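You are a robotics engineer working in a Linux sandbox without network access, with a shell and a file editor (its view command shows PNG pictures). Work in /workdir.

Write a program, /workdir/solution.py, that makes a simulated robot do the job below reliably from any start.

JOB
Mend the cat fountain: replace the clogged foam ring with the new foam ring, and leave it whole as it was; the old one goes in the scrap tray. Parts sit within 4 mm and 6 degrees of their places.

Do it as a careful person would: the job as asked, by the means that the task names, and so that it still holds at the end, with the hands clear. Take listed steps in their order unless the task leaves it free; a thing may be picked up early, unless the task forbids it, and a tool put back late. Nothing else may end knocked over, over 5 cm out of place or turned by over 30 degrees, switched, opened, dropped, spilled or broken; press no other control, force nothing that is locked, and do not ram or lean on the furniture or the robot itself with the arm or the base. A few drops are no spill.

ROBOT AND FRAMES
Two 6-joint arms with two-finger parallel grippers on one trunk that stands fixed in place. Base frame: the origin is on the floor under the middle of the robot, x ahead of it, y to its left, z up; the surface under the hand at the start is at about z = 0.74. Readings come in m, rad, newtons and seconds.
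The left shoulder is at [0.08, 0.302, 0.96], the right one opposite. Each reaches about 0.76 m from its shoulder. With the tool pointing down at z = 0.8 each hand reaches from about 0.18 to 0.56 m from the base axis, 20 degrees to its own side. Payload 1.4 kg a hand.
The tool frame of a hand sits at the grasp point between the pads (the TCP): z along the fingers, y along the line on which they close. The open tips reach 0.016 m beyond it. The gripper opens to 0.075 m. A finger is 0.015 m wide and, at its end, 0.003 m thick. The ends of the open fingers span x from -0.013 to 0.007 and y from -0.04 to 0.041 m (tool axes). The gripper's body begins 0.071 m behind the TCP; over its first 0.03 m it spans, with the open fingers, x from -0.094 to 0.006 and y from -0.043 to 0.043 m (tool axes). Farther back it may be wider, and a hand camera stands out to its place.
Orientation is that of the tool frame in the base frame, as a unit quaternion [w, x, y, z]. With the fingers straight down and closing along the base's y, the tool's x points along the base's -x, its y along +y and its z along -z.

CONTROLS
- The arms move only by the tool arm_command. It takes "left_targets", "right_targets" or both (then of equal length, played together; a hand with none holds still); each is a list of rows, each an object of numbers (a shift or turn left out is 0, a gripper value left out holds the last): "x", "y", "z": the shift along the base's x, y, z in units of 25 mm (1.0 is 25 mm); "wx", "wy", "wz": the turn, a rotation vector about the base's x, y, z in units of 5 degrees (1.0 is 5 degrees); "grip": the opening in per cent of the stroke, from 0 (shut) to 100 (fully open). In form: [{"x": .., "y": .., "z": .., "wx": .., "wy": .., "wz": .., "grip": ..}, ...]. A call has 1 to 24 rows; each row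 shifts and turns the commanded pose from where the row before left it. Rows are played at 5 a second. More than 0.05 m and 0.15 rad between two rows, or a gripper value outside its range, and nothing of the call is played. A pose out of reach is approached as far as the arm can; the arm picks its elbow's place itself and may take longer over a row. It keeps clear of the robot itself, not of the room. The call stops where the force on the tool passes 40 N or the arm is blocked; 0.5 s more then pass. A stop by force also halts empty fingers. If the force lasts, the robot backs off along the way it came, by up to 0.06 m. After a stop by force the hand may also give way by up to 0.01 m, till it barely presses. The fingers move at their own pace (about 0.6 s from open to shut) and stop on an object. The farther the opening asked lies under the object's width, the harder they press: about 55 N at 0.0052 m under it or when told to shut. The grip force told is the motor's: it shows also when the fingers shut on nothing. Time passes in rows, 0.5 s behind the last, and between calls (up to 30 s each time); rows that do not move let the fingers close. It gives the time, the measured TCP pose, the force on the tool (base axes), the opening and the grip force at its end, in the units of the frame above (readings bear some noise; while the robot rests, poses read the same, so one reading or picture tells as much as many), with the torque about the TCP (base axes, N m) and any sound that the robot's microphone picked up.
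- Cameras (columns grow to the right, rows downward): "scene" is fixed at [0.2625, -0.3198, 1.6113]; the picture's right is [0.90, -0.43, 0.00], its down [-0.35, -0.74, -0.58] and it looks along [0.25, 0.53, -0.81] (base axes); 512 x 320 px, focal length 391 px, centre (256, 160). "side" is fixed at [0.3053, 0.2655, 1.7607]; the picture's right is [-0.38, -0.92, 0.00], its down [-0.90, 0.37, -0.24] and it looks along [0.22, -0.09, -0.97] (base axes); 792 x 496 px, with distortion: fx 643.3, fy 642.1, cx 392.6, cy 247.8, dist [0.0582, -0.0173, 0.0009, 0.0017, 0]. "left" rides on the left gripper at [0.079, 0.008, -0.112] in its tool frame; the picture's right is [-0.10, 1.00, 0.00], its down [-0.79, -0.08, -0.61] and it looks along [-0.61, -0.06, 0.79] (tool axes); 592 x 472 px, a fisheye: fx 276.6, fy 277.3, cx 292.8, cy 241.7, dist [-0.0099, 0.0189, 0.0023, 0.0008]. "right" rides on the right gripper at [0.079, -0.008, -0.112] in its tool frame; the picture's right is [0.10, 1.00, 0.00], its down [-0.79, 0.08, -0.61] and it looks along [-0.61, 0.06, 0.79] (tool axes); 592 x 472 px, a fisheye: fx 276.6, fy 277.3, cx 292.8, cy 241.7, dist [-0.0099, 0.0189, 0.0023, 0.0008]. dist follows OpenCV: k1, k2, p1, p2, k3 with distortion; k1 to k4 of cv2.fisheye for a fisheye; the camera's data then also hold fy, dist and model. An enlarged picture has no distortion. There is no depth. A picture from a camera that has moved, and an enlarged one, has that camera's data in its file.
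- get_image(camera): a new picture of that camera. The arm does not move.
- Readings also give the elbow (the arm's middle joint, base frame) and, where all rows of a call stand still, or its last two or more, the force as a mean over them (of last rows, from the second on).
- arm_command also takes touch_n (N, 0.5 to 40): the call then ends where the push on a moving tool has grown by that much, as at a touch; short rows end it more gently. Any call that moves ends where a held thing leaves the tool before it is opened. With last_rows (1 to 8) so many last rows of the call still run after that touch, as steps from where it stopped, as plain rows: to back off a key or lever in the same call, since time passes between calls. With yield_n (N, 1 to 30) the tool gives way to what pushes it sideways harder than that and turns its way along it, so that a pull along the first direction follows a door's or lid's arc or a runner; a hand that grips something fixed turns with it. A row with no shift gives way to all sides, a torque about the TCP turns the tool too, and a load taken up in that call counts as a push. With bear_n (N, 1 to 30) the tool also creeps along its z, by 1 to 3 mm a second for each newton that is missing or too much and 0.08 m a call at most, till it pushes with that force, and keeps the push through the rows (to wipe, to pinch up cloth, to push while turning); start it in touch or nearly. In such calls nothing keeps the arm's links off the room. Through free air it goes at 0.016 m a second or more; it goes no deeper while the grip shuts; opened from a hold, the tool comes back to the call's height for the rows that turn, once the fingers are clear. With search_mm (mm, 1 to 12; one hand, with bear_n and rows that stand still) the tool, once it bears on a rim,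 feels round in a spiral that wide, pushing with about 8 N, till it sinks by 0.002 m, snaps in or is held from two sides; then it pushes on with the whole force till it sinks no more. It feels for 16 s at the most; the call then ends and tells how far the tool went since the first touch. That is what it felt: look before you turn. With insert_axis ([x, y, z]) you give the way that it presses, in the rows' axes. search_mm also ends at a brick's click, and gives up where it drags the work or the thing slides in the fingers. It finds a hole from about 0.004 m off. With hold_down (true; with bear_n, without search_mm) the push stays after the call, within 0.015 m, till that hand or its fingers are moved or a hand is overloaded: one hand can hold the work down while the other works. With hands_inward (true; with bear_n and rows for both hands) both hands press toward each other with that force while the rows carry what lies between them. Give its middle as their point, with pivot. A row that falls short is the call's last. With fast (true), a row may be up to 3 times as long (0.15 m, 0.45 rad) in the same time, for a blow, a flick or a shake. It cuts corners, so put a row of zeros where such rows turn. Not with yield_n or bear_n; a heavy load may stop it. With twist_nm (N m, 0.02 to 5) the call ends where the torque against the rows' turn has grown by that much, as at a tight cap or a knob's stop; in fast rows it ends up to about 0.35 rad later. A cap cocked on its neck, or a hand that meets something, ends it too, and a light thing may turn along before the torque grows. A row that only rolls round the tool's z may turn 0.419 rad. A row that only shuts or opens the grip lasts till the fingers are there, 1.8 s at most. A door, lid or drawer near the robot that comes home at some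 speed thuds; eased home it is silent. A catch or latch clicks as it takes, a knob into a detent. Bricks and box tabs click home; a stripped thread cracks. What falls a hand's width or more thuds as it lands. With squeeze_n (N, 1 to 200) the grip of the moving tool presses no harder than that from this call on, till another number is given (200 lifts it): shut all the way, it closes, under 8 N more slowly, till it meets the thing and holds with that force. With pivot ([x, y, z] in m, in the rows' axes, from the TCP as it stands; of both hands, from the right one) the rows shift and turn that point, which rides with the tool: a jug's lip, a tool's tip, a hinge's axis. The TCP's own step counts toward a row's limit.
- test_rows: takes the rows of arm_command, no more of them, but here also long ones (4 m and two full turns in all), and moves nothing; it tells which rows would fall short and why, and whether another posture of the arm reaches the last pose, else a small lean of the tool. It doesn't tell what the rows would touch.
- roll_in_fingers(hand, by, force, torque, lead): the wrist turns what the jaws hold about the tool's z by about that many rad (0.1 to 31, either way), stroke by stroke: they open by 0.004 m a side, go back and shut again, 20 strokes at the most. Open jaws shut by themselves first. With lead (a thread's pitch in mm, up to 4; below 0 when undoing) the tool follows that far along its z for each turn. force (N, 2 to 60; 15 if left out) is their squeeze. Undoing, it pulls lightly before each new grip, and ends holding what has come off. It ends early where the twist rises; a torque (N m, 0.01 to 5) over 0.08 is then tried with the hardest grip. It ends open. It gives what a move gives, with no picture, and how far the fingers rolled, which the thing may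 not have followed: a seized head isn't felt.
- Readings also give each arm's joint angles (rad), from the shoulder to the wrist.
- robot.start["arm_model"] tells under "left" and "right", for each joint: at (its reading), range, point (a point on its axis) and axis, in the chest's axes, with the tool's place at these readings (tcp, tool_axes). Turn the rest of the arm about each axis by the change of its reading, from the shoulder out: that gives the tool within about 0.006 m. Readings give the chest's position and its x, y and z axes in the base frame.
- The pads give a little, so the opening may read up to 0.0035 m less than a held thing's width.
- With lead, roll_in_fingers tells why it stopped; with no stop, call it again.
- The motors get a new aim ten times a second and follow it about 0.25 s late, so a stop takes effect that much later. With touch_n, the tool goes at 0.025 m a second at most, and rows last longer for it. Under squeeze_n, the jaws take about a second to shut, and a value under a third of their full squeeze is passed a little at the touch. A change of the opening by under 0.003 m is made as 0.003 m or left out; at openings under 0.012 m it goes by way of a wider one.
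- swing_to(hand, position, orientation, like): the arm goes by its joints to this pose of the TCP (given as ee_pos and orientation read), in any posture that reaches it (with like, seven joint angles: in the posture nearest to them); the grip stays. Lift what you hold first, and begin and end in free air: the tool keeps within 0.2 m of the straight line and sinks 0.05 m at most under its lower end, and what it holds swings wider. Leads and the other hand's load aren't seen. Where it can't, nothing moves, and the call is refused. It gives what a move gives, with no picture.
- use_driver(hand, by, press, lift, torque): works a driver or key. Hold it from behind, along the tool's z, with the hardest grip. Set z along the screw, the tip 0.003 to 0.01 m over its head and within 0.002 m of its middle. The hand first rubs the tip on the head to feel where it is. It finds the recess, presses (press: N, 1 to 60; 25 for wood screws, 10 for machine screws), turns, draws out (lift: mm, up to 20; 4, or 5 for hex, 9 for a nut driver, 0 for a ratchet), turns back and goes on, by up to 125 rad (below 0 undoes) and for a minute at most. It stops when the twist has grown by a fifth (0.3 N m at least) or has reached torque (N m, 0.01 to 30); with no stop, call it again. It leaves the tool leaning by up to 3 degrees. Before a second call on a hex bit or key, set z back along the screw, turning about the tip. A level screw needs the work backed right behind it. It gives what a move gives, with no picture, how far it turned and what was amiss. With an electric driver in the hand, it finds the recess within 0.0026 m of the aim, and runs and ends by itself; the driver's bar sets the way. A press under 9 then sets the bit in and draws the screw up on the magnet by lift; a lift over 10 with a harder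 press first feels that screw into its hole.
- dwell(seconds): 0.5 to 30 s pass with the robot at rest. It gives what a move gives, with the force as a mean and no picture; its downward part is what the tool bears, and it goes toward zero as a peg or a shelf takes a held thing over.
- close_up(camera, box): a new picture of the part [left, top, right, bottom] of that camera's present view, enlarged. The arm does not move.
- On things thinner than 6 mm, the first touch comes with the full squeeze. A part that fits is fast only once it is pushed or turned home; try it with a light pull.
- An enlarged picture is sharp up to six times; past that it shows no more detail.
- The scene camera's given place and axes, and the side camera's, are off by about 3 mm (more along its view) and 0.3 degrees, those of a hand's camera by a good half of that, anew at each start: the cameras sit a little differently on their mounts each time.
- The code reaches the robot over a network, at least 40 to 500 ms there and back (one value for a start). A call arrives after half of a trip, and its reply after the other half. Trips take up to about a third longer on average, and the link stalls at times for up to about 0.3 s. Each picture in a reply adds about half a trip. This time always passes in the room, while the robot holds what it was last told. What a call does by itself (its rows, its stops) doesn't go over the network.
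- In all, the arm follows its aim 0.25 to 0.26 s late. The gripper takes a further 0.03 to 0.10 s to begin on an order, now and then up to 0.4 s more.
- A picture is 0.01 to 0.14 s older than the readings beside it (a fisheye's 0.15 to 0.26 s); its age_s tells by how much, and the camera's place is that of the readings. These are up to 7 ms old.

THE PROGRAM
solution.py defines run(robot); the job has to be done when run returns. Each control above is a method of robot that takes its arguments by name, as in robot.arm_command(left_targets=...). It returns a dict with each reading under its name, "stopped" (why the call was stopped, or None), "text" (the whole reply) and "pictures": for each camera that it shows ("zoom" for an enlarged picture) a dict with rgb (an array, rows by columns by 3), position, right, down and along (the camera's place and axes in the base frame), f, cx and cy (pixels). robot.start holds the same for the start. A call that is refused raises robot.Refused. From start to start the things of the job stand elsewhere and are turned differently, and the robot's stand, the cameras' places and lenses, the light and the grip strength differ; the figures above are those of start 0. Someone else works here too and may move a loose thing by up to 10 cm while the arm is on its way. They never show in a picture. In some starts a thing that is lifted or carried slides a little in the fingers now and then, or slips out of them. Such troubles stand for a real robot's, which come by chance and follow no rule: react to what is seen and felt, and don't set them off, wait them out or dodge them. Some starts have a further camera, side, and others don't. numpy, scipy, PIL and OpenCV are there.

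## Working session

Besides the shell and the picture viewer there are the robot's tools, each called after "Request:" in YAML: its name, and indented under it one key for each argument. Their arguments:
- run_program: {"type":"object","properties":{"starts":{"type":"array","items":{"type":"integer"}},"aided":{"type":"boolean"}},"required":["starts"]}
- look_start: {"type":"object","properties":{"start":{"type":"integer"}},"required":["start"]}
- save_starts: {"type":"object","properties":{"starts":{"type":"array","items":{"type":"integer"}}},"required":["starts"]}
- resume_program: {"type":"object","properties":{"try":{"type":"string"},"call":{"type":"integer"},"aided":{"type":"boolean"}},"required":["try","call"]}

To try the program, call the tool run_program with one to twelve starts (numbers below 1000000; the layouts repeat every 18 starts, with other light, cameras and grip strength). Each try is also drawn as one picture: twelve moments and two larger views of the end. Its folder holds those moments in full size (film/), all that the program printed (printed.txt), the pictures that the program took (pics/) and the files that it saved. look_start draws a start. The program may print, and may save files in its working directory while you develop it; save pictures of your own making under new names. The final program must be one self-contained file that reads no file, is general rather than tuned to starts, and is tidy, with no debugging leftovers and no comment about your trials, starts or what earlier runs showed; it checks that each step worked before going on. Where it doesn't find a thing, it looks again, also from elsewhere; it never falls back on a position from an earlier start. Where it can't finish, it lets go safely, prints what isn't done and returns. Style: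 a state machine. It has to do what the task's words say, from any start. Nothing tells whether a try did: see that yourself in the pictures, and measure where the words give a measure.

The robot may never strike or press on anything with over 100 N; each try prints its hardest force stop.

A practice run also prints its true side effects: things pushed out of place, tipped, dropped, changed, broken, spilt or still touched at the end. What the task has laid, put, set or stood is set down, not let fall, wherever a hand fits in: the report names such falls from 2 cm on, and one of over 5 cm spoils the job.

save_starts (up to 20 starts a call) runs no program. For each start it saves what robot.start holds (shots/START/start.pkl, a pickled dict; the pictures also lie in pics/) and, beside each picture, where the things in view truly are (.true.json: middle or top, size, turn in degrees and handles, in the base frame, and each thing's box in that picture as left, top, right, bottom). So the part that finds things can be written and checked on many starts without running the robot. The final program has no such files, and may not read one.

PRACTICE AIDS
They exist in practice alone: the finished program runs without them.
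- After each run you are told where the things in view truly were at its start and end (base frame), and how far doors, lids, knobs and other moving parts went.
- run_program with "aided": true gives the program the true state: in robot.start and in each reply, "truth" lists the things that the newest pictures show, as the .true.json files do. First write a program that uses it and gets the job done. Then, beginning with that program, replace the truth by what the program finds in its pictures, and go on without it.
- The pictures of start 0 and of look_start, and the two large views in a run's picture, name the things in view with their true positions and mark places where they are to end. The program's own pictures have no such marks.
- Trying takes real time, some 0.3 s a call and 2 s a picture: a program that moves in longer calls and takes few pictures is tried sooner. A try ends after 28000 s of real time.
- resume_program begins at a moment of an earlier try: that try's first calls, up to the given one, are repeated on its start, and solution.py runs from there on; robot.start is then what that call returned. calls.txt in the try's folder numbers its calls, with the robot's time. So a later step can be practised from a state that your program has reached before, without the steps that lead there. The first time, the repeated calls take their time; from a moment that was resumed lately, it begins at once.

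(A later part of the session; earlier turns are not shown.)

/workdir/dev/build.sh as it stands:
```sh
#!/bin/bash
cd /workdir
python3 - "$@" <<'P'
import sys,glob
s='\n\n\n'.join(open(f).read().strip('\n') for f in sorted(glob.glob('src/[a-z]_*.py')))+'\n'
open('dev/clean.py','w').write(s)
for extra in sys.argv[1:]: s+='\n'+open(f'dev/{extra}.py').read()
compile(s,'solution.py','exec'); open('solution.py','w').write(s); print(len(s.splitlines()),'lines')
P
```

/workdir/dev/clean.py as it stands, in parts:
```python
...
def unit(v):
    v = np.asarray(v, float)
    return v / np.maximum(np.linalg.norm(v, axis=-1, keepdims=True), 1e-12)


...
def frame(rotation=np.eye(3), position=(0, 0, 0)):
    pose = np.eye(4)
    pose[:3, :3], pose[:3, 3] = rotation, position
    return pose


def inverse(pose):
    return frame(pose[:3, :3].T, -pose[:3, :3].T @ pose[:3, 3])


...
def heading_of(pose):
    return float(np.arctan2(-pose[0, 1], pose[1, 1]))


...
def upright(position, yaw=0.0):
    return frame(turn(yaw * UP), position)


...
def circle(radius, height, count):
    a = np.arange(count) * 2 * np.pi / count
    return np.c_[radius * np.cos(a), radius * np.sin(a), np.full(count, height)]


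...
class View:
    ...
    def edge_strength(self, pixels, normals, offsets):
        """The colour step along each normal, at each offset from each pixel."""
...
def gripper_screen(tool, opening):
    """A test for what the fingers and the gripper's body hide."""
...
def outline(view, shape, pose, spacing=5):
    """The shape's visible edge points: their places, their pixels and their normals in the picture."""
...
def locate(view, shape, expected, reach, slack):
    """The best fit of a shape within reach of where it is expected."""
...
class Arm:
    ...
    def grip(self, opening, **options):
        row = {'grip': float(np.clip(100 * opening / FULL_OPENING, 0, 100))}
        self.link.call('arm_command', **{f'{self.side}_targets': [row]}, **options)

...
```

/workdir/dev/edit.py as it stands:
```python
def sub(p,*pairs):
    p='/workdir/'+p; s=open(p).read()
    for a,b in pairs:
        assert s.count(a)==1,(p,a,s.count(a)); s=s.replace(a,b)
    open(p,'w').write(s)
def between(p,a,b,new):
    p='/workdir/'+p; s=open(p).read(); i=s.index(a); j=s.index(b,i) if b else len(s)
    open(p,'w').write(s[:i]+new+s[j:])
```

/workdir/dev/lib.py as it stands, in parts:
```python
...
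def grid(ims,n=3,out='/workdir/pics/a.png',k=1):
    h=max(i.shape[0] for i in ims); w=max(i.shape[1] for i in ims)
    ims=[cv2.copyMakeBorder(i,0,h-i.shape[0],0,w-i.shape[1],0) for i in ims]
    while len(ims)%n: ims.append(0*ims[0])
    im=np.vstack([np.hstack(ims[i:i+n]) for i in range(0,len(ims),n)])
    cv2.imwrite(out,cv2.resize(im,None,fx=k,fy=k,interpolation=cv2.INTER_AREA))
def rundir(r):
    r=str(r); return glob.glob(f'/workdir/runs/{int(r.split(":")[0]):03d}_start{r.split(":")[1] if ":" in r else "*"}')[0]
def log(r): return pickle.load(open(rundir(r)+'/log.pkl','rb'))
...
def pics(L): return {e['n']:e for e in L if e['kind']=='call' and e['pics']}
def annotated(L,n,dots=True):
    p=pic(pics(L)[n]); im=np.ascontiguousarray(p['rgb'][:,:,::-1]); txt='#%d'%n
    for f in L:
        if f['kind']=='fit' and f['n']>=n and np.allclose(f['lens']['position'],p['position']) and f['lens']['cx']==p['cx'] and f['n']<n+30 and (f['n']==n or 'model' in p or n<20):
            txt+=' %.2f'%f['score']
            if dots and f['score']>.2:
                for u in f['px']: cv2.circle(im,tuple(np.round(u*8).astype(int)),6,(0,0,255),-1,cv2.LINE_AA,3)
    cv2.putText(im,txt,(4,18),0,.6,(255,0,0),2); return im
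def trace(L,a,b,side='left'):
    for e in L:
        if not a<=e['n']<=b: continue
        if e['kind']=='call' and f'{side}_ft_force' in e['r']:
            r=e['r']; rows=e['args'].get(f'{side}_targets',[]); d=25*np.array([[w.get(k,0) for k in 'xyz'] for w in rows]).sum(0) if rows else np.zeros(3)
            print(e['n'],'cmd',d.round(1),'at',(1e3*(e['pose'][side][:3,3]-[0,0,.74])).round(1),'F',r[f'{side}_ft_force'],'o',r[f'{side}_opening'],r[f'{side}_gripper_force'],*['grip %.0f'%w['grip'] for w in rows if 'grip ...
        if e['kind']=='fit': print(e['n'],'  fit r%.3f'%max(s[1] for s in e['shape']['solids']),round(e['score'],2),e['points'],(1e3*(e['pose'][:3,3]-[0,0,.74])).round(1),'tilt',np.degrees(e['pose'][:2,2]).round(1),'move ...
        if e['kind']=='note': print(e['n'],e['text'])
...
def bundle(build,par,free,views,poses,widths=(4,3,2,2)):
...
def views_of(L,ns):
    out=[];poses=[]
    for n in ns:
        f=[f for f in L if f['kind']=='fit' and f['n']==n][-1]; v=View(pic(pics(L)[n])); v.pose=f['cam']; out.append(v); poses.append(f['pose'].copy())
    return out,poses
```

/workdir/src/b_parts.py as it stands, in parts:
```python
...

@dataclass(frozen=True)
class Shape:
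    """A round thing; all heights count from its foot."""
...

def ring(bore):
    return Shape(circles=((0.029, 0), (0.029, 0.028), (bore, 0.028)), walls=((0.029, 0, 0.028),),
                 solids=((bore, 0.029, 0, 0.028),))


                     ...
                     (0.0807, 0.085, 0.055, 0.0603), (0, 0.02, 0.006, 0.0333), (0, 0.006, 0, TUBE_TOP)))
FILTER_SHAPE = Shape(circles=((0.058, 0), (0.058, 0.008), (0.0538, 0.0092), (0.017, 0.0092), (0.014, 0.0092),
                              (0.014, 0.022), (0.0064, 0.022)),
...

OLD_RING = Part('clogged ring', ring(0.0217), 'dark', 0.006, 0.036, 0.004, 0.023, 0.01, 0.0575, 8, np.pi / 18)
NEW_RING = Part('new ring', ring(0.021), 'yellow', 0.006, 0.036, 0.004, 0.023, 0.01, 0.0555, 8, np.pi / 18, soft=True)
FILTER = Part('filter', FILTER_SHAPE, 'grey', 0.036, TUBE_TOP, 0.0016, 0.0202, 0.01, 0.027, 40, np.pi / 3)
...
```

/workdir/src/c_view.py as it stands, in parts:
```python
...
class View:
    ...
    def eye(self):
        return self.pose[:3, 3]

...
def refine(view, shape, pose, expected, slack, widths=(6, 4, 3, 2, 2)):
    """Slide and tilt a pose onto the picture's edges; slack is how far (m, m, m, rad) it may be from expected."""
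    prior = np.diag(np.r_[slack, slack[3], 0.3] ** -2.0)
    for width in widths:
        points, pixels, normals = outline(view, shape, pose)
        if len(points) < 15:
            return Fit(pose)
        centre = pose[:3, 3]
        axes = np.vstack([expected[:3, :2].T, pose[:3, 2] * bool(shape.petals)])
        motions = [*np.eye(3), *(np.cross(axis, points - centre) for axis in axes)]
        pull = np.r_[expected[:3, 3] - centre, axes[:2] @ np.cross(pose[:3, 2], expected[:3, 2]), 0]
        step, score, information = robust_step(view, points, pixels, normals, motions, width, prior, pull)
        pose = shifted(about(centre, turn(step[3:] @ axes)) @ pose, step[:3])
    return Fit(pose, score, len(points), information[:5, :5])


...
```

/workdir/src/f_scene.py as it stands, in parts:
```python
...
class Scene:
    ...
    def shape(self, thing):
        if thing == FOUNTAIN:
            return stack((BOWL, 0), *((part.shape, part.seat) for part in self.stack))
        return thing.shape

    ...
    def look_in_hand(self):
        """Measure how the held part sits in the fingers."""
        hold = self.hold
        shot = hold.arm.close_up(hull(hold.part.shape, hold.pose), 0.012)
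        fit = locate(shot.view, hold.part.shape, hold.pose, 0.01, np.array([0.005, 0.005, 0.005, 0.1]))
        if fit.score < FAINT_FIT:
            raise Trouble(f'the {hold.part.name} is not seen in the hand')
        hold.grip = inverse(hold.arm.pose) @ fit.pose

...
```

Request:
run_program:
  starts: [0]
  aided: true

```text
start 0: the program ran to its end; ended at 214 s after 216 calls; force stops 0; side effects: cf foam is still touched; picture: runs/017_start0/film.png
truly, at the start (base frame, m): cat fountain bowl middle [0.553, 0.295, 0.789], turned -77.0 degrees; new foam ring middle [0.422, 0.055, 0.754], turned 4.0 degrees; fountain top middle [0.553, 0.295, 0.812], turned -77.0 degrees; daisy spout middle [0.553, 0.295, 0.839], turned -77.0 degrees; scrap top [0.525, -0.06, 0.744], turned -90.0 degrees; scrap tray middle [0.525, -0.06, 0.752], turned -90.0 degrees; label middle [0.479, -0.25, 0.815], turned -90.0 degrees; label feeder middle [0.516, -0.25, 0.777], turned -90.0 degrees
truly, at the end (base frame, m): cat fountain bowl middle [0.553, 0.295, 0.789], turned -77.0 degrees; new foam ring middle [0.55, 0.294, 0.777], turned 43.0 degrees; carbon filter middle [0.46, 0.454, 0.751], turned -48.0 degrees; fountain top middle [0.396, 0.188, 0.75], turned -86.0 degrees; daisy spout middle [0.391, 0.317, 0.756], turned -65.0 degrees; clogged foam ring middle [0.526, -0.065, 0.758], turned -115.0 degrees; scrap top [0.527, -0.062, 0.744], turned -90.0 degrees; leaflet middle [0.836, 0.279, 0.873], turned -86.0 degrees; mailer left front ear middle [0.343, -0.487, 0.741], turned to -0.0 degrees (shut 90.0, open 0.0); label middle [0.479, -0.25, 0.815], turned -90.0 degrees; mailer left inner wall middle [0.44, -0.396, 0.741], turned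 to 0.0 degrees (shut 90.0, open 0.0); mailer left wall top middle [0.44, -0.435, 0.741], turned to -0.0 degrees (shut 90.0, open 0.0); mailer left outer wall middle [0.44, -0.475, 0.741], turned to 0.0 degrees (shut 90.0, open 0.0); scrap tray middle [0.527, -0.062, 0.752], turned -90.0 degrees; mailer front wall middle [0.342, -0.61, 0.741], turned to 0.0 degrees (shut 90.0, open 0.0); label feeder middle [0.516, -0.25, 0.777], turned -90.0 degrees
truly, parts that move: mailer left front ear turns from 90 (shut) to 0 (open) degrees: -0 at the start, -0 to -0 on the way, -0 at the end; mailer left inner wall turns from 90 (shut) to 0 (open) degrees: 0 at the start, 0 to 0 on the way, 0 at the end; mailer left wall top turns from 90 (shut) to 0 (open) degrees: -0 at the start, -0 to -0 on the way, -0 at the end; mailer left outer wall turns from 90 (shut) to 0 (open) degrees: 0 at the start, 0 to 0 on the way, 0 at the end; mailer front wall turns from 90 (shut) to 0 (open) degrees: 0 at the start, 0 to 0 on the way, 0 at the end; mailer left back ear turns from 90 (shut) to 0 (open) degrees: 0 at the start, 0 to 0 on the way, 0 at the end
survey daisy #0-15 t13 cpu12.7 
  #35  heard: pop
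loosen daisy #15-37 t51 cpu2.4 
take daisy #37-56 t71 cpu2.0 left h-0 l20 [0.385 0.32 ]
park daisy #56-71 t84 cpu0.9 
take top #71-89 t99 cpu1.1 left h-0 l20 [0.39 0.19]
park top #89-104 t113 cpu0.6 
take filter #104-125 t132 cpu1.1 left h-1 l20 [0.45  0.455]
park filter #125-140 t146 cpu0.6 
take clogged ring #140-163 t166 cpu1.1 left h-0 l28 
scrap clogged ring #163-177 t180 cpu0.3 
take new ring #177-195 t196 cpu0.9 left h-34 l20 
  #216 stopped in row 1 (left hand): the held thing left the tool; the commanded pose is now the measured one
  TROUBLE #216 stopped in row 1 (left hand): the held thing left the tool; the commanded pose is now the measured one
fit new ring #195-216 t214 cpu1.6 
Not done: stopped in row 1 (left hand): the held thing left the tool; the commanded pose is now the measured one
recover new ring #216-216 t214 cpu0.0
```

```bash
cd /workdir && python3 - <<'E'
exec(open('/workdir/dev/lib.py').read())
L=log(17); trace(L,188,216)
P=pics(L)
for n in list(P)[-7:]: print(n,[(t['centre'],t['tilt']) for t in P[n]['r'].get('truth',[]) if 'new' in t['name']])
ims=[annotated(L,n) for n in list(P)[-7:]]
import glob; f=sorted(glob.glob(rundir(17)+'/film/*')); print(f[-3:])
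grid(ims,4,k=.65)
E
```

```text
188 cmd [ 0.1 -1.2  4.7] at [411.4  61.   30.5] F [-1.3, 0.5, 0.2] o 0.075 0.1 
189 cmd [ 2.2 -2.   4.9] at [412.   60.1  32.1] F [-1.2, 0.0, -0.9] o 0.075 0.1 
190 cmd [ 1.6 -1.1  3.3] at [411.8  59.3  32.3] F [0.2, 1.0, -1.3] o 0.075 0.1 
191 cmd [0 0 0] at [413.1  58.9  34.1] F [2.7, -1.8, -1.4] o 0.0542 2.5 grip 74 
192 cmd [-0.  0. 10.] at [411.9  58.9  43. ] F [-0.3, 0.1, -2.0] o 0.0541 1.1 
193 cmd [ 1.1  0.  10. ] at [412.7  58.9  52.6] F [0.2, 0.2, -1.6] o 0.0541 0.9 
194 cmd [ 0.3 -0.1  8.4] at [413.2  58.1  60.8] F [-0.5, 1.3, -2.1] o 0.0541 1.0 
195   fit r0.029 0.34 431 [423.4  50.5  25.7] tilt [-0.5  1.1] moved [ 4.4 -4.1 -5. ]
195 take new ring #177-195 t196 cpu0.9 left h-34 l20 
195 STATE fit new ring
196 cmd [124.9 240.4  94.8] at [540.3 293.5 166. ] F [-4.6, 0.8, -0.5] o 0.0541 1.7 
197   fit r0.029 0.33 458 [553.3 293.6 130.9] tilt [-1.3 -0.4] moved [ 0.2  0.3 -0.1]
198   fit r0.085 0.72 454 [547.7 297.2   1.5] tilt [ 0.2 -0. ] moved [-0.7  1.5 -0.1]
199 cmd [ -4.7   3.8 -88. ] at [537.5 296.5  81.3] F [0.2, -0.8, 0.7] o 0.0541 1.2 
200 cmd [-1.9  0.8 -3.4] at [535.6 297.9  76.8] F [-4.9, -0.6, 0.4] o 0.0541 1.4 
201   fit r0.029 0.35 460 [547.3 297.4  42.2] tilt [-1.6  0.4] moved [-0.4 -0.4  0.8]
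202   fit r0.085 0.68 395 [547.6 297.4   1.7] tilt [0.2 0.1] moved [-0.6  1.2  0.2]
203 cmd [ 1.3 -0.2  0.8] at [533.2 298.1  73.6] F [-6.1, -0.9, 0.0] o 0.0541 1.7 
204 cmd [ 3.7 -0.4  4.2] at [539.5 299.1  79.8] F [4.7, 0.1, 0.2] o 0.0541 1.3 
205 cmd [-2.6 -1.4 -2.1] at [534.2 296.8  73.3] F [-2.3, 1.2, 0.5] o 0.0541 0.7 
206 cmd [2.7 0.9 4.5] at [536.6 297.3  77.9] F [2.7, 0.6, -0.5] o 0.0541 1.0 
207   fit r0.029 0.35 455 [547.8 297.2  42.7] tilt [ 0.2 -0.2] moved [ 0.6  0.1 -0.2]
208   fit r0.085 0.68 406 [548.  295.5   2.4] tilt [ 0.2 -0. ] moved [-0.  -1.2  0.8]
209 cmd [ 0.1 -1.7 -4. ] at [539.  296.8  77.3] F [2.1, -0.6, 0.8] o 0.0541 0.6 
210 cmd [-2.2 -1.2 -4. ] at [536.9 295.9  72.8] F [1.0, -0.6, 1.1] o 0.0541 0.9 
211 cmd [-0.1 -0.3 -4. ] at [536.5 296.3  72.1] F [-2.1, 0.1, 1.9] o 0.0541 1.5 
212 cmd [ 0.3 -0.7 -4. ] at [538.3 295.3  70.3] F [0.1, 0.0, 0.9] o 0.0541 1.0 
213 cmd [-1.5  0.3 -4. ] at [536.7 295.3  64.9] F [-6.6, 0.4, 1.2] o 0.0539 1.0 
214 cmd [ 0.1 -0.  -8. ] at [537.1 294.6  59.5] F [-2.4, -0.1, 1.4] o 0.0541 1.6 
215 cmd [-0.3  0.7 -8. ] at [538.6 294.8  52.4] F [1.3, 0.5, 2.5] o 0.0558 11.1 
216 cmd [-1.7  0.5 -8. ] at [538.7 295.3  53.1] F [1.0, 0.3, 0.2] o 0.0554 52.5 stopped in row 1 (left hand): the held thing left the tool; the commanded pose is now the measured one
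216   #216 stopped in row 1 (left hand): the held thing left the tool; the commanded pose is now the measured one
216   TROUBLE #216 stopped in row 1 (left hand): the held thing left the tool; the commanded pose is now the measured one
216 fit new ring #195-216 t214 cpu1.6 
216 STATE recover new ring
216 recover new ring #216-216 t214 cpu0.0 
195 [([0.422, 0.056, 0.781], 0)]
197 [([0.551, 0.292, 0.888], 1)]
198 [([0.551, 0.292, 0.888], 1)]
201 [([0.546, 0.295, 0.8], 1)]
202 [([0.546, 0.295, 0.8], 1)]
207 [([0.546, 0.297, 0.799], 3)]
208 [([0.546, 0.297, 0.799], 3)]
['/workdir/runs/017_start0/film/09_160s.png', '/workdir/runs/017_start0/film/10_189s.png', '/workdir/runs/017_start0/film/11_214s.png']
```

View /workdir/pics/a.png

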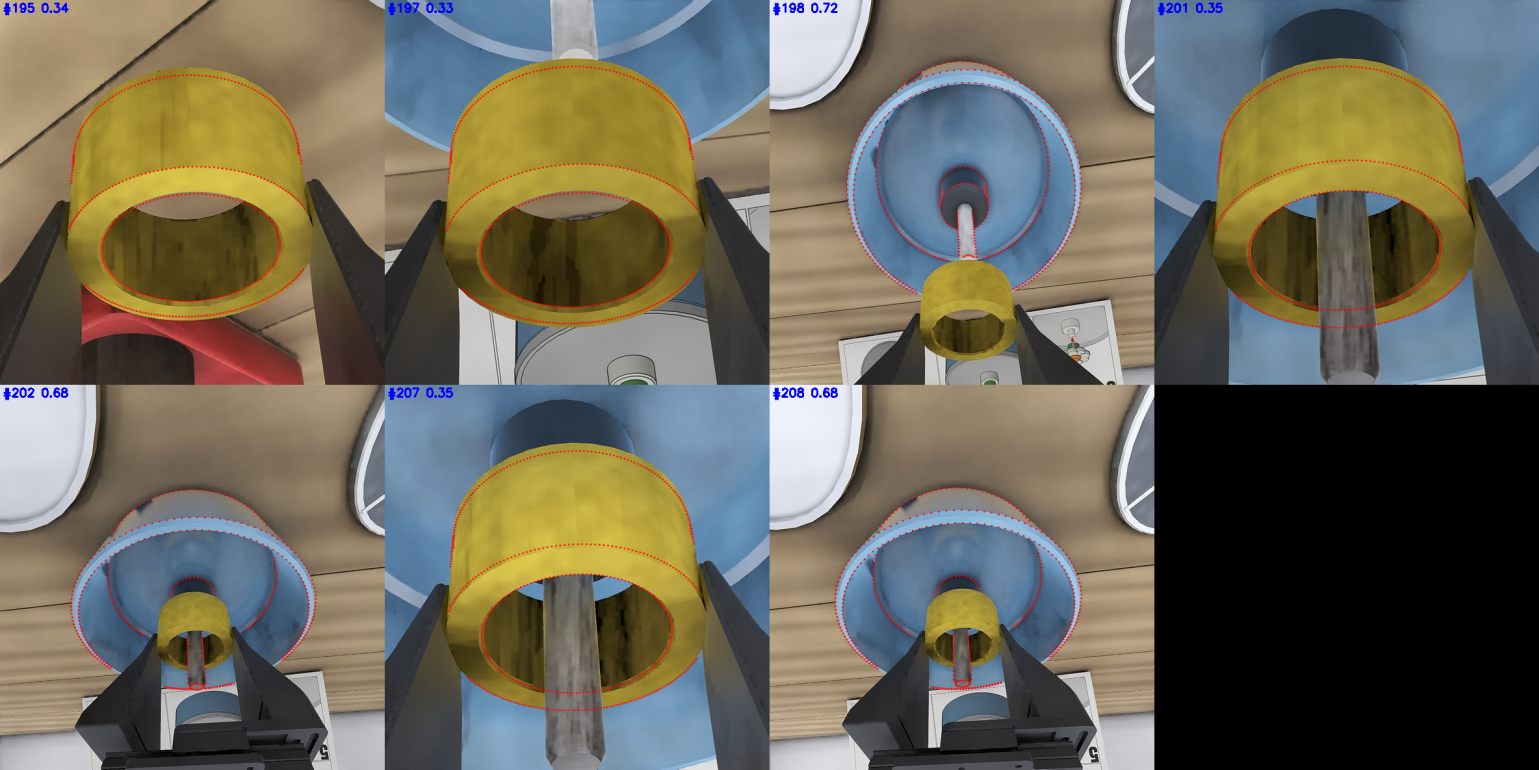

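```bash
cd /workdir && python3 - <<'E'
exec(open('/workdir/dev/lib.py').read())
L=log(16); V,P=views_of(L,[181,183]); V2,P2=views_of(log(15),[183,186])
b=lambda p:Shape(circles=((0.029, 0), (0.029, p['h']), (p['ri'], p['h']),(p['ri'],0)), walls=((0.029, 0, p['h']),),solids=((p['ri'], 0.029, 0, p['h']),))
bundle(b,dict(h=.028,ri=.0207),['h','ri'],V+V2,P+P2)
ims=[]
for run,n in ((16,193),(17,195)):
    L=log(run); (v,),_=views_of(L,[n]); f=[f for f in L if f['kind']=='fit' and f['n']==n][-1]; e=pics(L)[n]; tool=e['pose']['left']
    o=[x for x in L if x['kind']=='call' and x['n']<n][-1]['r']['left_opening']; v.screens=[gripper_screen(tool,o)]
    exp=upright(f['expected'][:3,3],heading_of(tool)); res=[]
    for sy in np.arange(-.002,.0041,.001):
        for k in (0,.3,.6,.8,1):
            y=(o+sy)/.058; S=np.diag([1+k*(1-y),y,1,1])
            fit=locate(v,ring(.0206),exp@S,.01,np.array([.005,.005,.005,.1])); res.append((round(fit.score,2),round(sy,4),k,1e3*(fit.pose-exp)[:3,3],fit))
    res.sort(key=lambda r:-r[0]); print(o,[r[:4] for r in res[:5]])
    im=np.ascontiguousarray(v.rgb[:,:,::-1])
    for u in outline(v,ring(.0206),res[0][4].pose)[1]: cv2.circle(im,tuple(np.round(u*8).astype(int)),6,(0,0,255),-1,cv2.LINE_AA,3)
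    ims.append(im)
grid(ims,2)
E
```

```text
{'h': 0.028, 'ri': 0.0205}
0:q0.80/-0.02 1:q0.91/-0.02 2:q0.14/-2.17 3:q0.02/-2.50 100:q0.81/-0.06
0.0476 [(0.52, np.float64(0.001), 0, array([-0.1056,  0.5519, -1.3503])), (0.5, np.float64(0.002), 0.3, array([ 1.8695, -0.9975, -3.3163])), (0.45, np.float64(0.003), 0.6, array([ 3.6632, -2.4405, -5.074 ])), (0.45, np.float64(0.003), 0.8, array([ 4.1059, -2.6841, -5.5446])), (0.45, np.float64(0.004), 0.8, array([ 5.6523, -3.9152, -7.0409]))]
0.0541 [(0.59, np.float64(0.001), 0.3, array([-0.0624, -0.5159, -0.476 ])), (0.55, np.float64(0.001), 0, array([-0.323 , -0.3294, -0.1793])), (0.53, np.float64(0.001), 0.6, array([ 0.3061, -0.8579, -0.8845])), (0.53, np.float64(0.002), 0.3, array([ 1.2311, -1.5443, -1.7332])), (0.51, np.float64(0.002), 1, array([ 1.2225, -1.6186, -1.7006]))]
```

View /workdir/pics/a.png

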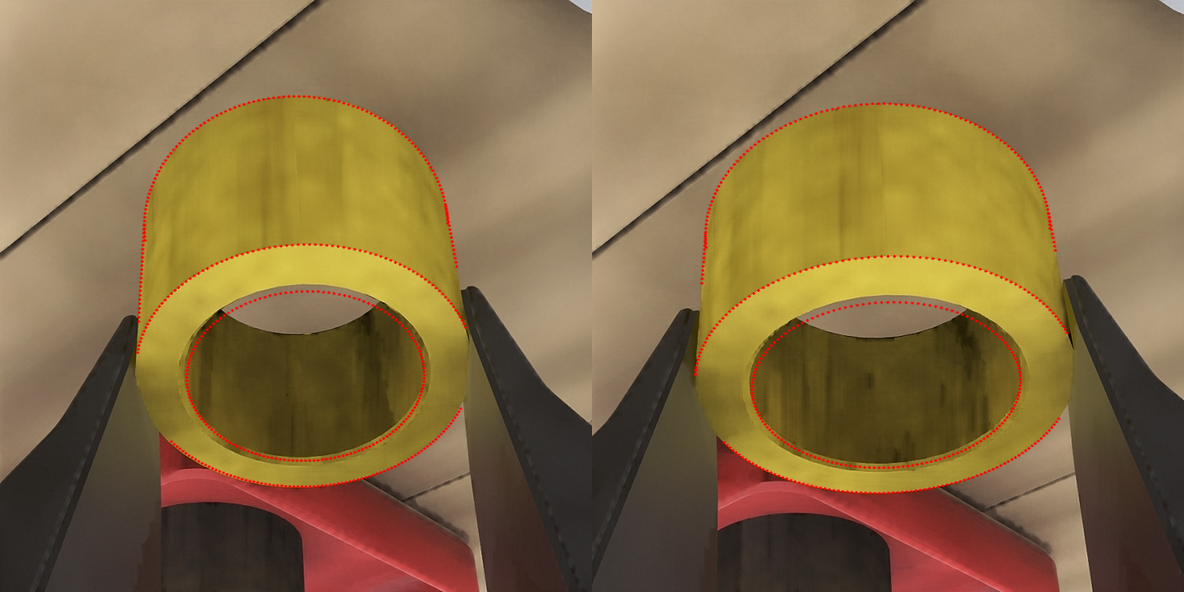

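```bash
cd /workdir && python3 - <<'E'
exec(open('/workdir/dev/lib.py').read())
L=log(16); V,P=views_of(L,[183])
v=V[0]
for z in (.028,.027):
  print(z,[(round(r,4),round(float(v.edge_strength(*outline(v,Shape(((r,z),),(),((.03,.031,0,.001),)),P[0])[1:],np.array([0.])).mean()),1)) for r in np.arange(.019,.0235,.0003)])
grid([v.rgb[:,:,::-1],annotated(L,183)],2)
E
```

```text
0.028 [(np.float64(0.019), 0.2), (np.float64(0.0193), 1.0), (np.float64(0.0196), 2.5), (np.float64(0.0199), 3.4), (np.float64(0.0202), 2.8), (np.float64(0.0205), 2.0), (np.float64(0.0208), 1.5), (np.float64(0.0211), 1.6), (np.float64(0.0214), 2.8), (np.float64(0.0217), 5.4), (np.float64(0.022), 6.0), (np.float64(0.0223), 1.5), (np.float64(0.0226), 0.1), (np.float64(0.0229), 0.1), (np.float64(0.0232), 0.1), (np.float64(0.0235), 0.1)]
0.027 [(np.float64(0.019), 0.1), (np.float64(0.0193), 0.1), (np.float64(0.0196), 0.1), (np.float64(0.0199), 0.2), (np.float64(0.0202), 0.4), (np.float64(0.0205), 2.5), (np.float64(0.0208), 9.3), (np.float64(0.0211), 10.3), (np.float64(0.0214), 3.8), (np.float64(0.0217), 1.2), (np.float64(0.022), 0.7), (np.float64(0.0223), 0.6), (np.float64(0.0226), 0.7), (np.float64(0.0229), 0.8), (np.float64(0.0232), 0.6), (np.float64(0.0235), 0.3)]
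```

View /workdir/pics/a.png

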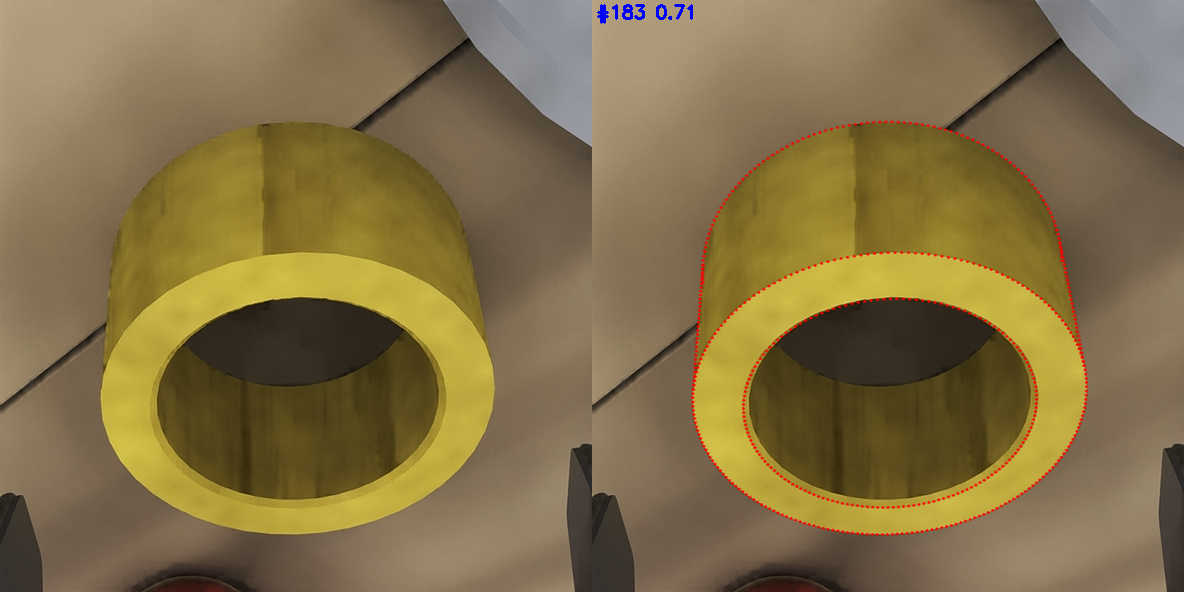

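```bash
cd /workdir && python3 - <<'E'
exec(open('/workdir/dev/edit.py').read())
between('src/b_parts.py','def ring(bore)','@dataclass(frozen=True)\nclass Part','')
sub('src/b_parts.py',("ring(0.0217)","RING_SHAPE"),("ring(0.021)","RING_SHAPE"),("0.0555, 8, np.pi / 18, soft","0.056, 200, np.pi / 18, soft"),
 ("FILTER_SHAPE = ","RING_SHAPE = Shape(circles=((0.029, 0), (0.029, 0.028), (0.022, 0.028), (0.021, 0.027)), walls=((0.029, 0, 0.028),),\n                   solids=((0.0215, 0.029, 0, 0.028),))\nFILTER_SHAPE = "))
sub('src/f_scene.py',('''        fit = locate(shot.view, hold.part.shape, hold.pose, 0.01, np.array([0.005, 0.005, 0.005, 0.1]))
''','''        closing = hold.grip[1, :3]
        dent = max(1 - (shot.opening + 0.001) / (2 * hold.part.shape.radius), 0) * hold.part.soft
        oval = frame(np.eye(3) - dent * np.outer(closing, closing))
        fit = locate(shot.view, hold.part.shape, hold.pose @ oval, 0.01, np.array([0.005, 0.005, 0.005, 0.1]))
'''),("hold.grip = inverse(hold.arm.pose) @ fit.pose","hold.grip = inverse(hold.arm.pose) @ fit.pose @ np.linalg.inv(oval)"))
sub('src/c_view.py',("axes = np.vstack([expected[:3, :2].T, pose","axes = np.vstack([unit(expected[:3, :2].T), pose"))
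E
dev/build.sh probe
```

```text
1513 lines
```

Request:
run_program:
  starts: [0,1]
  aided: true

```text
start 0: the program ran to its end; ended at 368 s after 390 calls; force stops 0; side effects: none; picture: runs/018_start0/film.png
truly, at the start (base frame, m): cat fountain bowl middle [0.553, 0.295, 0.789], turned -77.0 degrees; new foam ring middle [0.422, 0.055, 0.754], turned 4.0 degrees; fountain top middle [0.553, 0.295, 0.812], turned -77.0 degrees; daisy spout middle [0.553, 0.295, 0.839], turned -77.0 degrees; scrap top [0.525, -0.06, 0.744], turned -90.0 degrees; scrap tray middle [0.525, -0.06, 0.752], turned -90.0 degrees; label middle [0.479, -0.25, 0.815], turned -90.0 degrees; label feeder middle [0.516, -0.25, 0.777], turned -90.0 degrees
truly, at the end (base frame, m): cat fountain bowl middle [0.553, 0.294, 0.789], turned -77.0 degrees; new foam ring middle [0.553, 0.295, 0.76], turned 44.0 degrees; fountain top middle [0.552, 0.293, 0.812], turned -68.0 degrees; daisy spout middle [0.553, 0.294, 0.839], turned -75.0 degrees; clogged foam ring middle [0.526, -0.065, 0.758], turned -114.0 degrees; scrap top [0.526, -0.061, 0.744], turned -90.0 degrees; mailer left front ear middle [0.343, -0.487, 0.741], turned to -0.0 degrees (shut 90.0, open 0.0); label middle [0.479, -0.25, 0.815], turned -90.0 degrees; mailer left inner wall middle [0.44, -0.396, 0.741], turned to 0.0 degrees (shut 90.0, open 0.0); mailer left wall top middle [0.44, -0.435, 0.741], turned to -0.0 degrees (shut 90.0, open 0.0); mailer left outer wall middle [0.44, -0.475, 0.741], turned to 0.0 degrees (shut 90.0, open 0.0); mailer front wall middle [0.342, -0.61, 0.741], turned to 0.0 degrees (shut 90.0, open 0.0); label feeder middle [0.516, -0.25, 0.777],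 turned -90.0 degrees; mailer middle [0.44, -0.61, 0.741], turned -90.0 degrees; mailer left back ear middle [0.537, -0.487, 0.741], turned to 0.0 degrees (shut 90.0, open 0.0)
truly, parts that move: mailer left front ear turns from 90 (shut) to 0 (open) degrees: -0 at the start, -0 to -0 on the way, -0 at the end; mailer left inner wall turns from 90 (shut) to 0 (open) degrees: 0 at the start, 0 to 0 on the way, 0 at the end; mailer left wall top turns from 90 (shut) to 0 (open) degrees: -0 at the start, -0 to -0 on the way, -0 at the end; mailer left outer wall turns from 90 (shut) to 0 (open) degrees: 0 at the start, 0 to 0 on the way, 0 at the end; mailer front wall turns from 90 (shut) to 0 (open) degrees: 0 at the start, 0 to 0 on the way, 0 at the end; mailer left back ear turns from 90 (shut) to 0 (open) degrees: 0 at the start, 0 to 0 on the way, 0 at the end
survey daisy #0-15 t13 cpu13.0 
  #31  heard: pop
loosen daisy #15-33 t48 cpu1.9 
take daisy #33-49 t65 cpu2.0 left h-0 l20 [0.385 0.32 ]
park daisy #49-63 t78 cpu0.8 
take top #63-86 t97 cpu1.1 left h-0 l20 [0.39 0.19]
park top #86-100 t110 cpu0.7 
take filter #100-122 t130 cpu1.1 left h-0 l20 [0.45  0.455]
park filter #122-137 t144 cpu0.7 
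take clogged ring #137-161 t166 cpu1.4 left h-0 l28 
scrap clogged ring #161-175 t180 cpu0.4 
  #186 stopped in row 1 (left hand): the held thing left the tool; the commanded pose is now the measured one
take new ring #175-191 t193 cpu1.1 left h-34 l20 
fit new ring #191-213 t212 cpu1.9 
take filter #213-227 t226 cpu1.1 left h22 l20 
fit filter #227-257 t250 cpu2.3 
take top #257-271 t262 cpu1.2 left h-19 l20 
fit top #271-314 t296 cpu3.8 
take daisy #314-328 t310 cpu1.7 left h3 l20 
fit daisy #328-365 t339 cpu4.8 
  #385  heard: snap
press  #365-389 t365 cpu1.2 
check  #389-390 t368 cpu0.0

start 1: the program ran to its end; ended at 387 s after 388 calls; force stops 0; side effects: none; picture: runs/018_start1/film.png
truly, at the start (base frame, m): cat fountain bowl middle [0.511, 0.243, 0.789], turned -127.0 degrees; new foam ring middle [0.325, 0.233, 0.754], turned 23.0 degrees; fountain top middle [0.511, 0.243, 0.812], turned -127.0 degrees; daisy spout middle [0.511, 0.243, 0.839], turned -127.0 degrees; scrap top [0.404, 0.019, 0.744], turned -177.0 degrees; scrap tray middle [0.404, 0.019, 0.752], turned -177.0 degrees; label middle [0.479, -0.25, 0.815], turned -90.0 degrees; label feeder middle [0.516, -0.25, 0.777], turned -90.0 degrees
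truly, at the end (base frame, m): cat fountain bowl middle [0.511, 0.243, 0.789], turned -127.0 degrees; new foam ring middle [0.512, 0.243, 0.76], turned 32.0 degrees; fountain top middle [0.51, 0.243, 0.812], turned -122.0 degrees; daisy spout middle [0.511, 0.243, 0.839], turned -127.0 degrees; clogged foam ring middle [0.405, 0.011, 0.758], turned -160.0 degrees; scrap top [0.405, 0.018, 0.744], turned -177.0 degrees; mailer left front ear middle [0.343, -0.487, 0.741], turned to -0.0 degrees (shut 90.0, open 0.0); label middle [0.479, -0.25, 0.815], turned -90.0 degrees; mailer left inner wall middle [0.44, -0.396, 0.741], turned to 0.0 degrees (shut 90.0, open 0.0); mailer left wall top middle [0.44, -0.435, 0.741], turned to -0.0 degrees (shut 90.0, open 0.0); mailer left outer wall middle [0.44, -0.475, 0.741], turned to 0.0 degrees (shut 90.0, open 0.0); mailer front wall middle [0.342, -0.61, 0.741], turned to 0.0 degrees (shut 90.0, open 0.0); label feeder middle [0.516, -0.25, 0.777], turned -90.0 degrees; mailer middle [0.44, -0.61, 0.741], turned -90.0 degrees; mailer left back ear middle [0.537, -0.487, 0.741], turned to 0.0 degrees (shut 90.0, open 0.0)
truly, parts that move: mailer left front ear turns from 90 (shut) to 0 (open) degrees: -0 at the start, -0 to -0 on the way, -0 at the end; mailer left inner wall turns from 90 (shut) to 0 (open) degrees: 0 at the start, 0 to 0 on the way, 0 at the end; mailer left wall top turns from 90 (shut) to 0 (open) degrees: -0 at the start, -0 to -0 on the way, -0 at the end; mailer left outer wall turns from 90 (shut) to 0 (open) degrees: 0 at the start, 0 to 0 on the way, 0 at the end; mailer front wall turns from 90 (shut) to 0 (open) degrees: 0 at the start, 0 to 0 on the way, 0 at the end; mailer left back ear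 turns from 90 (shut) to 0 (open) degrees: 0 at the start, 0 to 0 on the way, 0 at the end
survey daisy #0-15 t14 cpu12.6 
  #31  heard: pop
loosen daisy #15-33 t49 cpu1.9 
take daisy #33-50 t68 cpu1.9 left h-7 l20 [0.38  0.155]
park daisy #50-65 t82 cpu0.9 
take top #65-84 t99 cpu1.1 left h-7 l20 [0.37  0.585]
park top #84-98 t114 cpu0.7 
take filter #98-120 t136 cpu1.2 left h-7 l20 [0.46  0.425]
park filter #120-135 t150 cpu0.8 
take clogged ring #135-160 t173 cpu1.2 left h-7 l20 
scrap clogged ring #160-173 t187 cpu0.4 
take new ring #173-187 t200 cpu1.2 left h-15 l20 
fit new ring #187-212 t221 cpu2.0 
take filter #212-226 t235 cpu1.1 left h18 l20 
fit filter #226-262 t265 cpu2.9 
take top #262-277 t281 cpu1.1 left h43 l20 
fit top #277-319 t317 cpu4.2 
take daisy #319-332 t331 cpu1.7 left h-9 l20 
fit daisy #332-355 t351 cpu3.0 
  #382  heard: snap
press  #355-387 t384 cpu1.2 
check  #387-388 t387 cpu0.0
```

```bash
cd /workdir
cat >> dev/lib.py <<'E'
def truths(L,*names):
    last={}
    for n,e in pics(L).items():
        for t in e['r'].get('truth') or []:
            if any(k in t['name'] for k in names) and 'centre' in t:
                v=(tuple(t['centre']),t['yaw'],t['tilt'])
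                if last.get(t['name'])!=v: print(n,t['name'],*v)
                last[t['name']]=v
E
python3 - <<'E'
exec(open('/workdir/dev/lib.py').read())
L=log('18:0'); trace(L,183,213); trace(L,271,314); truths(L,'fountain top','filter')
E
```

```text
183 cmd [ -0.2  -0.6 -10. ] at [410.8  61.6  38.3] F [-1.0, 0.1, 1.3] o 0.0748 0.0 
184 cmd [ 2.1 -1.7 -4. ] at [415.9  58.   36.3] F [-0.8, -0.5, 0.9] o 0.0748 0.1 
185 cmd [-2.9  1.9 -3.1] at [413.8  59.4  33.3] F [-0.1, -0.8, 0.9] o 0.0748 0.0 
186 cmd [0 0 0] at [413.5  59.4  33.1] F [0.8, -1.9, 0.5] o 0.0559 0.9 grip 75 stopped in row 1 (left hand): the held thing left the tool; the commanded pose is now the measured one
186   #186 stopped in row 1 (left hand): the held thing left the tool; the commanded pose is now the measured one
187 cmd [-0.  0. 10.] at [409.7  62.3  34.3] F [-0.5, -0.3, -2.1] o 0.0559 0.1 
188 cmd [ 3.8 -2.9 10. ] at [414.3  59.   44.9] F [0.5, 0.0, -1.9] o 0.0559 0.8 
189 cmd [-0.8  0.4 10. ] at [412.8  60.2  54.5] F [-0.3, 0.1, -1.8] o 0.0559 0.9 
190 cmd [ 0.7 -0.8  5.5] at [413.6  59.3  60.6] F [-0.7, -0.6, -2.0] o 0.0559 0.9 
191   fit r0.029 0.77 641 [418.5  56.1  31. ] tilt [0.2 0.8] moved [ 0.3 -0.3  0.6]
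191 take new ring #175-191 t193 cpu1.1 left h-34 l20 
191 STATE fit new ring
192 cmd [131.1 238.4  89.1] at [546.7 288.6 160. ] F [-4.1, -0.4, -1.2] o 0.0559 1.1 
193   fit r0.029 0.77 642 [553.2 288.8 130.4] tilt [-1.6 -0. ] moved [-0.1 -0.1 -0.2]
194   fit r0.085 0.72 448 [547.9 297.9   1.2] tilt [ 0.2 -0.1] moved [-0.6  2.4 -0.1]
195 cmd [ -4.3   9.1 -88. ] at [544.5 296.8  76.9] F [-0.1, 1.0, 1.8] o 0.0559 0.4 
196 cmd [-2.2  0.8 -5. ] at [541.2 298.7  70.4] F [-2.0, 0.2, 1.3] o 0.0559 0.8 
197   fit r0.029 0.7 626 [547.1 298.2  40. ] tilt [0.1 0.1] moved [ 0.4 -0.8 -0.6]
198   fit r0.085 0.68 409 [548.2 297.6   1.5] tilt [ 0.2 -0. ] moved [-0.2  1.2  0.2]
199 cmd [ 1.  -0.7 -4. ] at [542.3 297.5  66.9] F [-3.1, -0.2, 1.6] o 0.0559 0.4 
200 cmd [-0.1  0.6 -4. ] at [542.7 298.9  63.1] F [-0.5, 0.2, 1.1] o 0.0559 0.1 
201 cmd [-0.4 -0.9 -3.2] at [540.7 298.9  56.1] F [-5.0, 0.0, 1.6] o 0.0559 0.9 
202 cmd [-0.2 -0.  -8. ] at [541.9 297.2  49. ] F [-3.6, 0.0, 1.6] o 0.0559 0.8 
203 cmd [-1.4  1.8 -8. ] at [542.2 298.7  44.1] F [0.5, -0.8, 0.6] o 0.0561 1.5 
204 cmd [-1.6  0.2 -8. ] at [542.3 298.7  39.2] F [0.1, -0.6, 2.0] o 0.0563 1.6 
205 cmd [-1.7  0.2 -3.4] at [541.2 298.9  35.5] F [-5.4, -0.4, 2.5] o 0.0561 1.3 
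206 cmd [0 0 0] at [541.  297.7  36.2] F [-3.1, -0.2, 0.0] o 0.075 0.2 grip 100 
207 cmd [-0.1 -0.  19.9] at [532.6 300.3  39.1] F [1.8, -0.5, -1.5] o 0.075 0.0 
208 cmd [ 8.3 -2.6 20.1] at [540.2 299.6  57.4] F [3.9, -1.0, -1.5] o 0.075 0.1 
209 cmd [ 0.8 -1.9 20. ] at [541.8 299.2  78.3] F [4.6, -0.2, -2.1] o 0.075 0.0 
210 cmd [-0.8 -1.5 19.9] at [539.4 299.   95.8] F [-4.4, -1.0, -1.3] o 0.075 0.1 
211 cmd [ 1.5 -1.3 20. ] at [543.1 296.6 115.7] F [-1.8, 0.4, -2.0] o 0.075 0.1 
212 cmd [-2.1  1.1 19.9] at [540.6 297.5 136.8] F [-1.2, 1.0, -2.3] o 0.075 0.1 
213   fit r0.085 0.64 633 [547.3 296.2   3.3] tilt [ 0.2 -0. ] moved [-1.  -0.7  2. ]
213   fit r0.029 0.8 154 [547.7 297.    8.7] tilt [0.2 0.1] moved [ 0.3  0.8 -0.6]
213 fit new ring #191-213 t212 cpu1.9 
213 STATE take filter
271   fit r0.086 0.7 536 [394.3 188.   29. ] tilt [0.  0.6] moved [-0.2 -0.5  0. ]
271 take top #257-271 t262 cpu1.2 left h-19 l20 
271 STATE fit top
272 cmd [154.9 106.5  91.7] at [546.6 288.4 148.3] F [-5.0, 0.9, -2.9] o 0.0309 55.2 
273   fit r0.086 0.69 532 [553.2 288.4 126.4] tilt [-0.9 -0. ] moved [-0.1 -0.2 -0.2]
274   fit r0.085 0.63 138 [548.4 297.6   1.4] tilt [ 0.1 -0. ] moved [-0.4  2.5 -0.1]
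275 cmd [ -4.4   9.2 -21.5] at [543.  298.4 131.6] F [2.9, -1.3, 0.2] o 0.0309 55.1 
276 cmd [-0.8 -0.9 -4.8] at [541.3 297.3 124.2] F [-3.6, -0.4, -0.7] o 0.0309 55.4 
277 cmd [0.9 0.2 2.6] at [541.3 297.7 124.2] F [-2.6, 0.4, -1.6] o 0.0309 54.7 
278 cmd [ 0.9 -0.2  2.6] at [542.4 297.7 124.6] F [1.1, -1.0, -0.7] o 0.0309 54.6 
279 cmd [-0.2 -0.2  2.2] at [541.7 297.8 124.5] F [1.7, -0.1, -1.2] o 0.0309 55.2 
280   fit r0.086 0.7 531 [548.  297.8 102.5] tilt [0.3 0. ] moved [ 0.2 -0.1 -0. ]
281   fit r0.085 0.75 79 [548.1 297.    3.8] tilt [0.3 0.1] moved [-0.5  1.   2.3]
282 cmd [ 0.  -0.8  4.8] at [540.8 297.1 125.6] F [6.4, -0.1, -1.0] o 0.0309 55.1 
283 cmd [0.9 0.  3.8] at [540.8 297.5 126.5] F [1.2, -0.6, -1.9] o 0.0309 54.8 
284 cmd [ 0.9 -0.5  2.9] at [541.  297.8 128.4] F [0.4, -0.6, -2.1] o 0.0309 55.1 
285 cmd [ 0.7 -0.7  1. ] at [542.8 297.7 131.7] F [1.0, -0.3, -1.5] o 0.0309 55.3 
286 cmd [-1.1 -0.6 -2.3] at [542.3 297.  131.6] F [6.8, 0.3, -1.2] o 0.0309 55.1 
287   fit r0.086 0.69 536 [548.7 297.3 109.4] tilt [-0.5 -0.1] moved [-0.3  0.4 -0.2]
288   fit r0.085 0.71 91 [548.5 295.9   3.8] tilt [0.3 0.2] moved [-0.2 -0.5  2.2]
289 cmd [ 0.  -1.4 -2.1] at [540.9 296.9 130.6] F [-1.3, -0.5, -3.1] o 0.0309 55.3 
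290 cmd [ 1.4 -1.4 -1.1] at [543.2 296.  132.7] F [-4.6, 0.7, -2.2] o 0.0309 55.2 
291 cmd [-0.8 -0.4 -3.2] at [543.5 296.4 133.2] F [-7.4, -0.1, -2.3] o 0.0309 55.0 
292 cmd [-1.2 -0.8 -3.7] at [544.3 295.1 132.8] F [4.4, 0.7, 0.7] o 0.0309 54.7 
293 cmd [-1.9  0.5 -3.4] at [542.6 295.  130. ] F [-0.5, 0.2, -1.0] o 0.0309 55.4 
294   fit r0.086 0.69 533 [549.  295.2 108. ] tilt [-0.1  0. ] moved [ 0.2 -0.1  0.2]
295   fit r0.085 0.68 91 [547.8 294.9   3. ] tilt [0.4 0. ] moved [-1.  -1.4  1.4]
296 cmd [-1.1 -0.4 -1.5] at [542.5 295.  129.5] F [-0.5, 0.3, 0.9] o 0.0309 54.9 
297 cmd [-0.9 -0.4 -1. ] at [539.6 294.  126.2] F [-6.6, 0.7, -1.7] o 0.0309 54.7 
298 cmd [2.  0.6 2.4] at [539.8 294.3 126.2] F [-2.3, 0.1, -1.9] o 0.0309 55.1 
299 cmd [1.8 0.3 2.3] at [541.8 294.9 128.3] F [1.9, -0.6, -2.0] o 0.0309 54.6 
300 cmd [-0.2 -0.3 -4. ] at [543.7 293.6 128.3] F [2.2, -0.8, -0.1] o 0.0309 54.7 
301 cmd [-2.1  1.  -4. ] at [541.5 294.3 123.1] F [0.0, -0.3, -0.1] o 0.0309 54.9 
302 cmd [ 0.1  0.3 -4. ] at [542.1 294.6 120.5] F [-0.2, 0.8, -0.1] o 0.0309 54.8 
303 cmd [-0.5  0.  -4. ] at [541.7 295.  117. ] F [-0.6, 0.4, 0.8] o 0.0309 54.7 
304 cmd [-0.1 -0.4 -3. ] at [541.6 295.1 113.8] F [-0.5, -0.4, -0.5] o 0.0309 55.2 
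305 cmd [ 0.  0. -8.] at [541.7 294.4 105.2] F [3.1, -0.6, -0.2] o 0.0309 55.1 
306 cmd [-0.2  0.7 -8. ] at [541.5 295.7  97.4] F [-0.7, -0.6, 0.7] o 0.0309 54.6 
307 cmd [ 0.  -0.6 -8. ] at [541.5 296.4  90. ] F [-5.6, 0.7, -0.5] o 0.0309 55.3 
308 cmd [ 0.  -1.3 -5. ] at [541.5 295.1  85.5] F [-4.4, 0.8, 0.9] o 0.0309 55.6 
309 cmd [0 0 0] at [541.5 295.   85.9] F [0.9, -0.7, 0.6] o 0.0745 0.1 grip 100 
310 cmd [-0. -0. 20.] at [540.5 294.2  95.7] F [-0.8, -0.7, -1.6] o 0.0745 0.1 
311 cmd [ 1.   0.8 20. ] at [541.8 294.3 112.8] F [0.2, 0.9, -1.8] o 0.0745 0.2 
312 cmd [-0.4  0.7 20. ] at [542.5 295.3 133.3] F [-0.1, 0.0, -1.3] o 0.0745 0.1 
313 cmd [-1.  -0.3  8.8] at [541.4 295.3 141.2] F [-0.8, -0.7, -2.4] o 0.0745 0.1 
314   fit r0.086 0.63 526 [547.8 295.8   2.2] tilt [0.1 0. ] moved [-0.8 -0.   0.6]
314   fit r0.086 0.66 598 [547.9 295.8  64.2] tilt [0.1 0. ] moved [0.1 0.  0. ]
314 fit top #271-314 t296 cpu3.8 
314 STATE take daisy
1 fountain top (0.553, 0.295, 0.812) -77.0 0
86 fountain top (0.554, 0.293, 0.868) -68.0 0
88 carbon filter (0.553, 0.294, 0.787) -77.0 0
88 fountain top (0.399, 0.191, 0.804) -86.0 2
100 fountain top (0.399, 0.188, 0.75) -86.0 0
122 carbon filter (0.553, 0.294, 0.868) -68.0 0
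124 carbon filter (0.46, 0.451, 0.805) -47.0 1
137 carbon filter (0.458, 0.453, 0.751) -46.0 0
227 carbon filter (0.457, 0.454, 0.777) -46.0 0
229 carbon filter (0.556, 0.3, 0.881) -67.0 2
233 carbon filter (0.553, 0.294, 0.854) -68.0 0
257 carbon filter (0.554, 0.294, 0.787) -68.0 0
271 fountain top (0.398, 0.187, 0.776) -86.0 0
273 fountain top (0.557, 0.285, 0.875) -69.0 1
280 fountain top (0.552, 0.294, 0.851) -68.0 0
287 fountain top (0.552, 0.295, 0.857) -68.0 1
294 fountain top (0.553, 0.294, 0.857) -68.0 0
314 fountain top (0.552, 0.293, 0.812) -68.0 0
```

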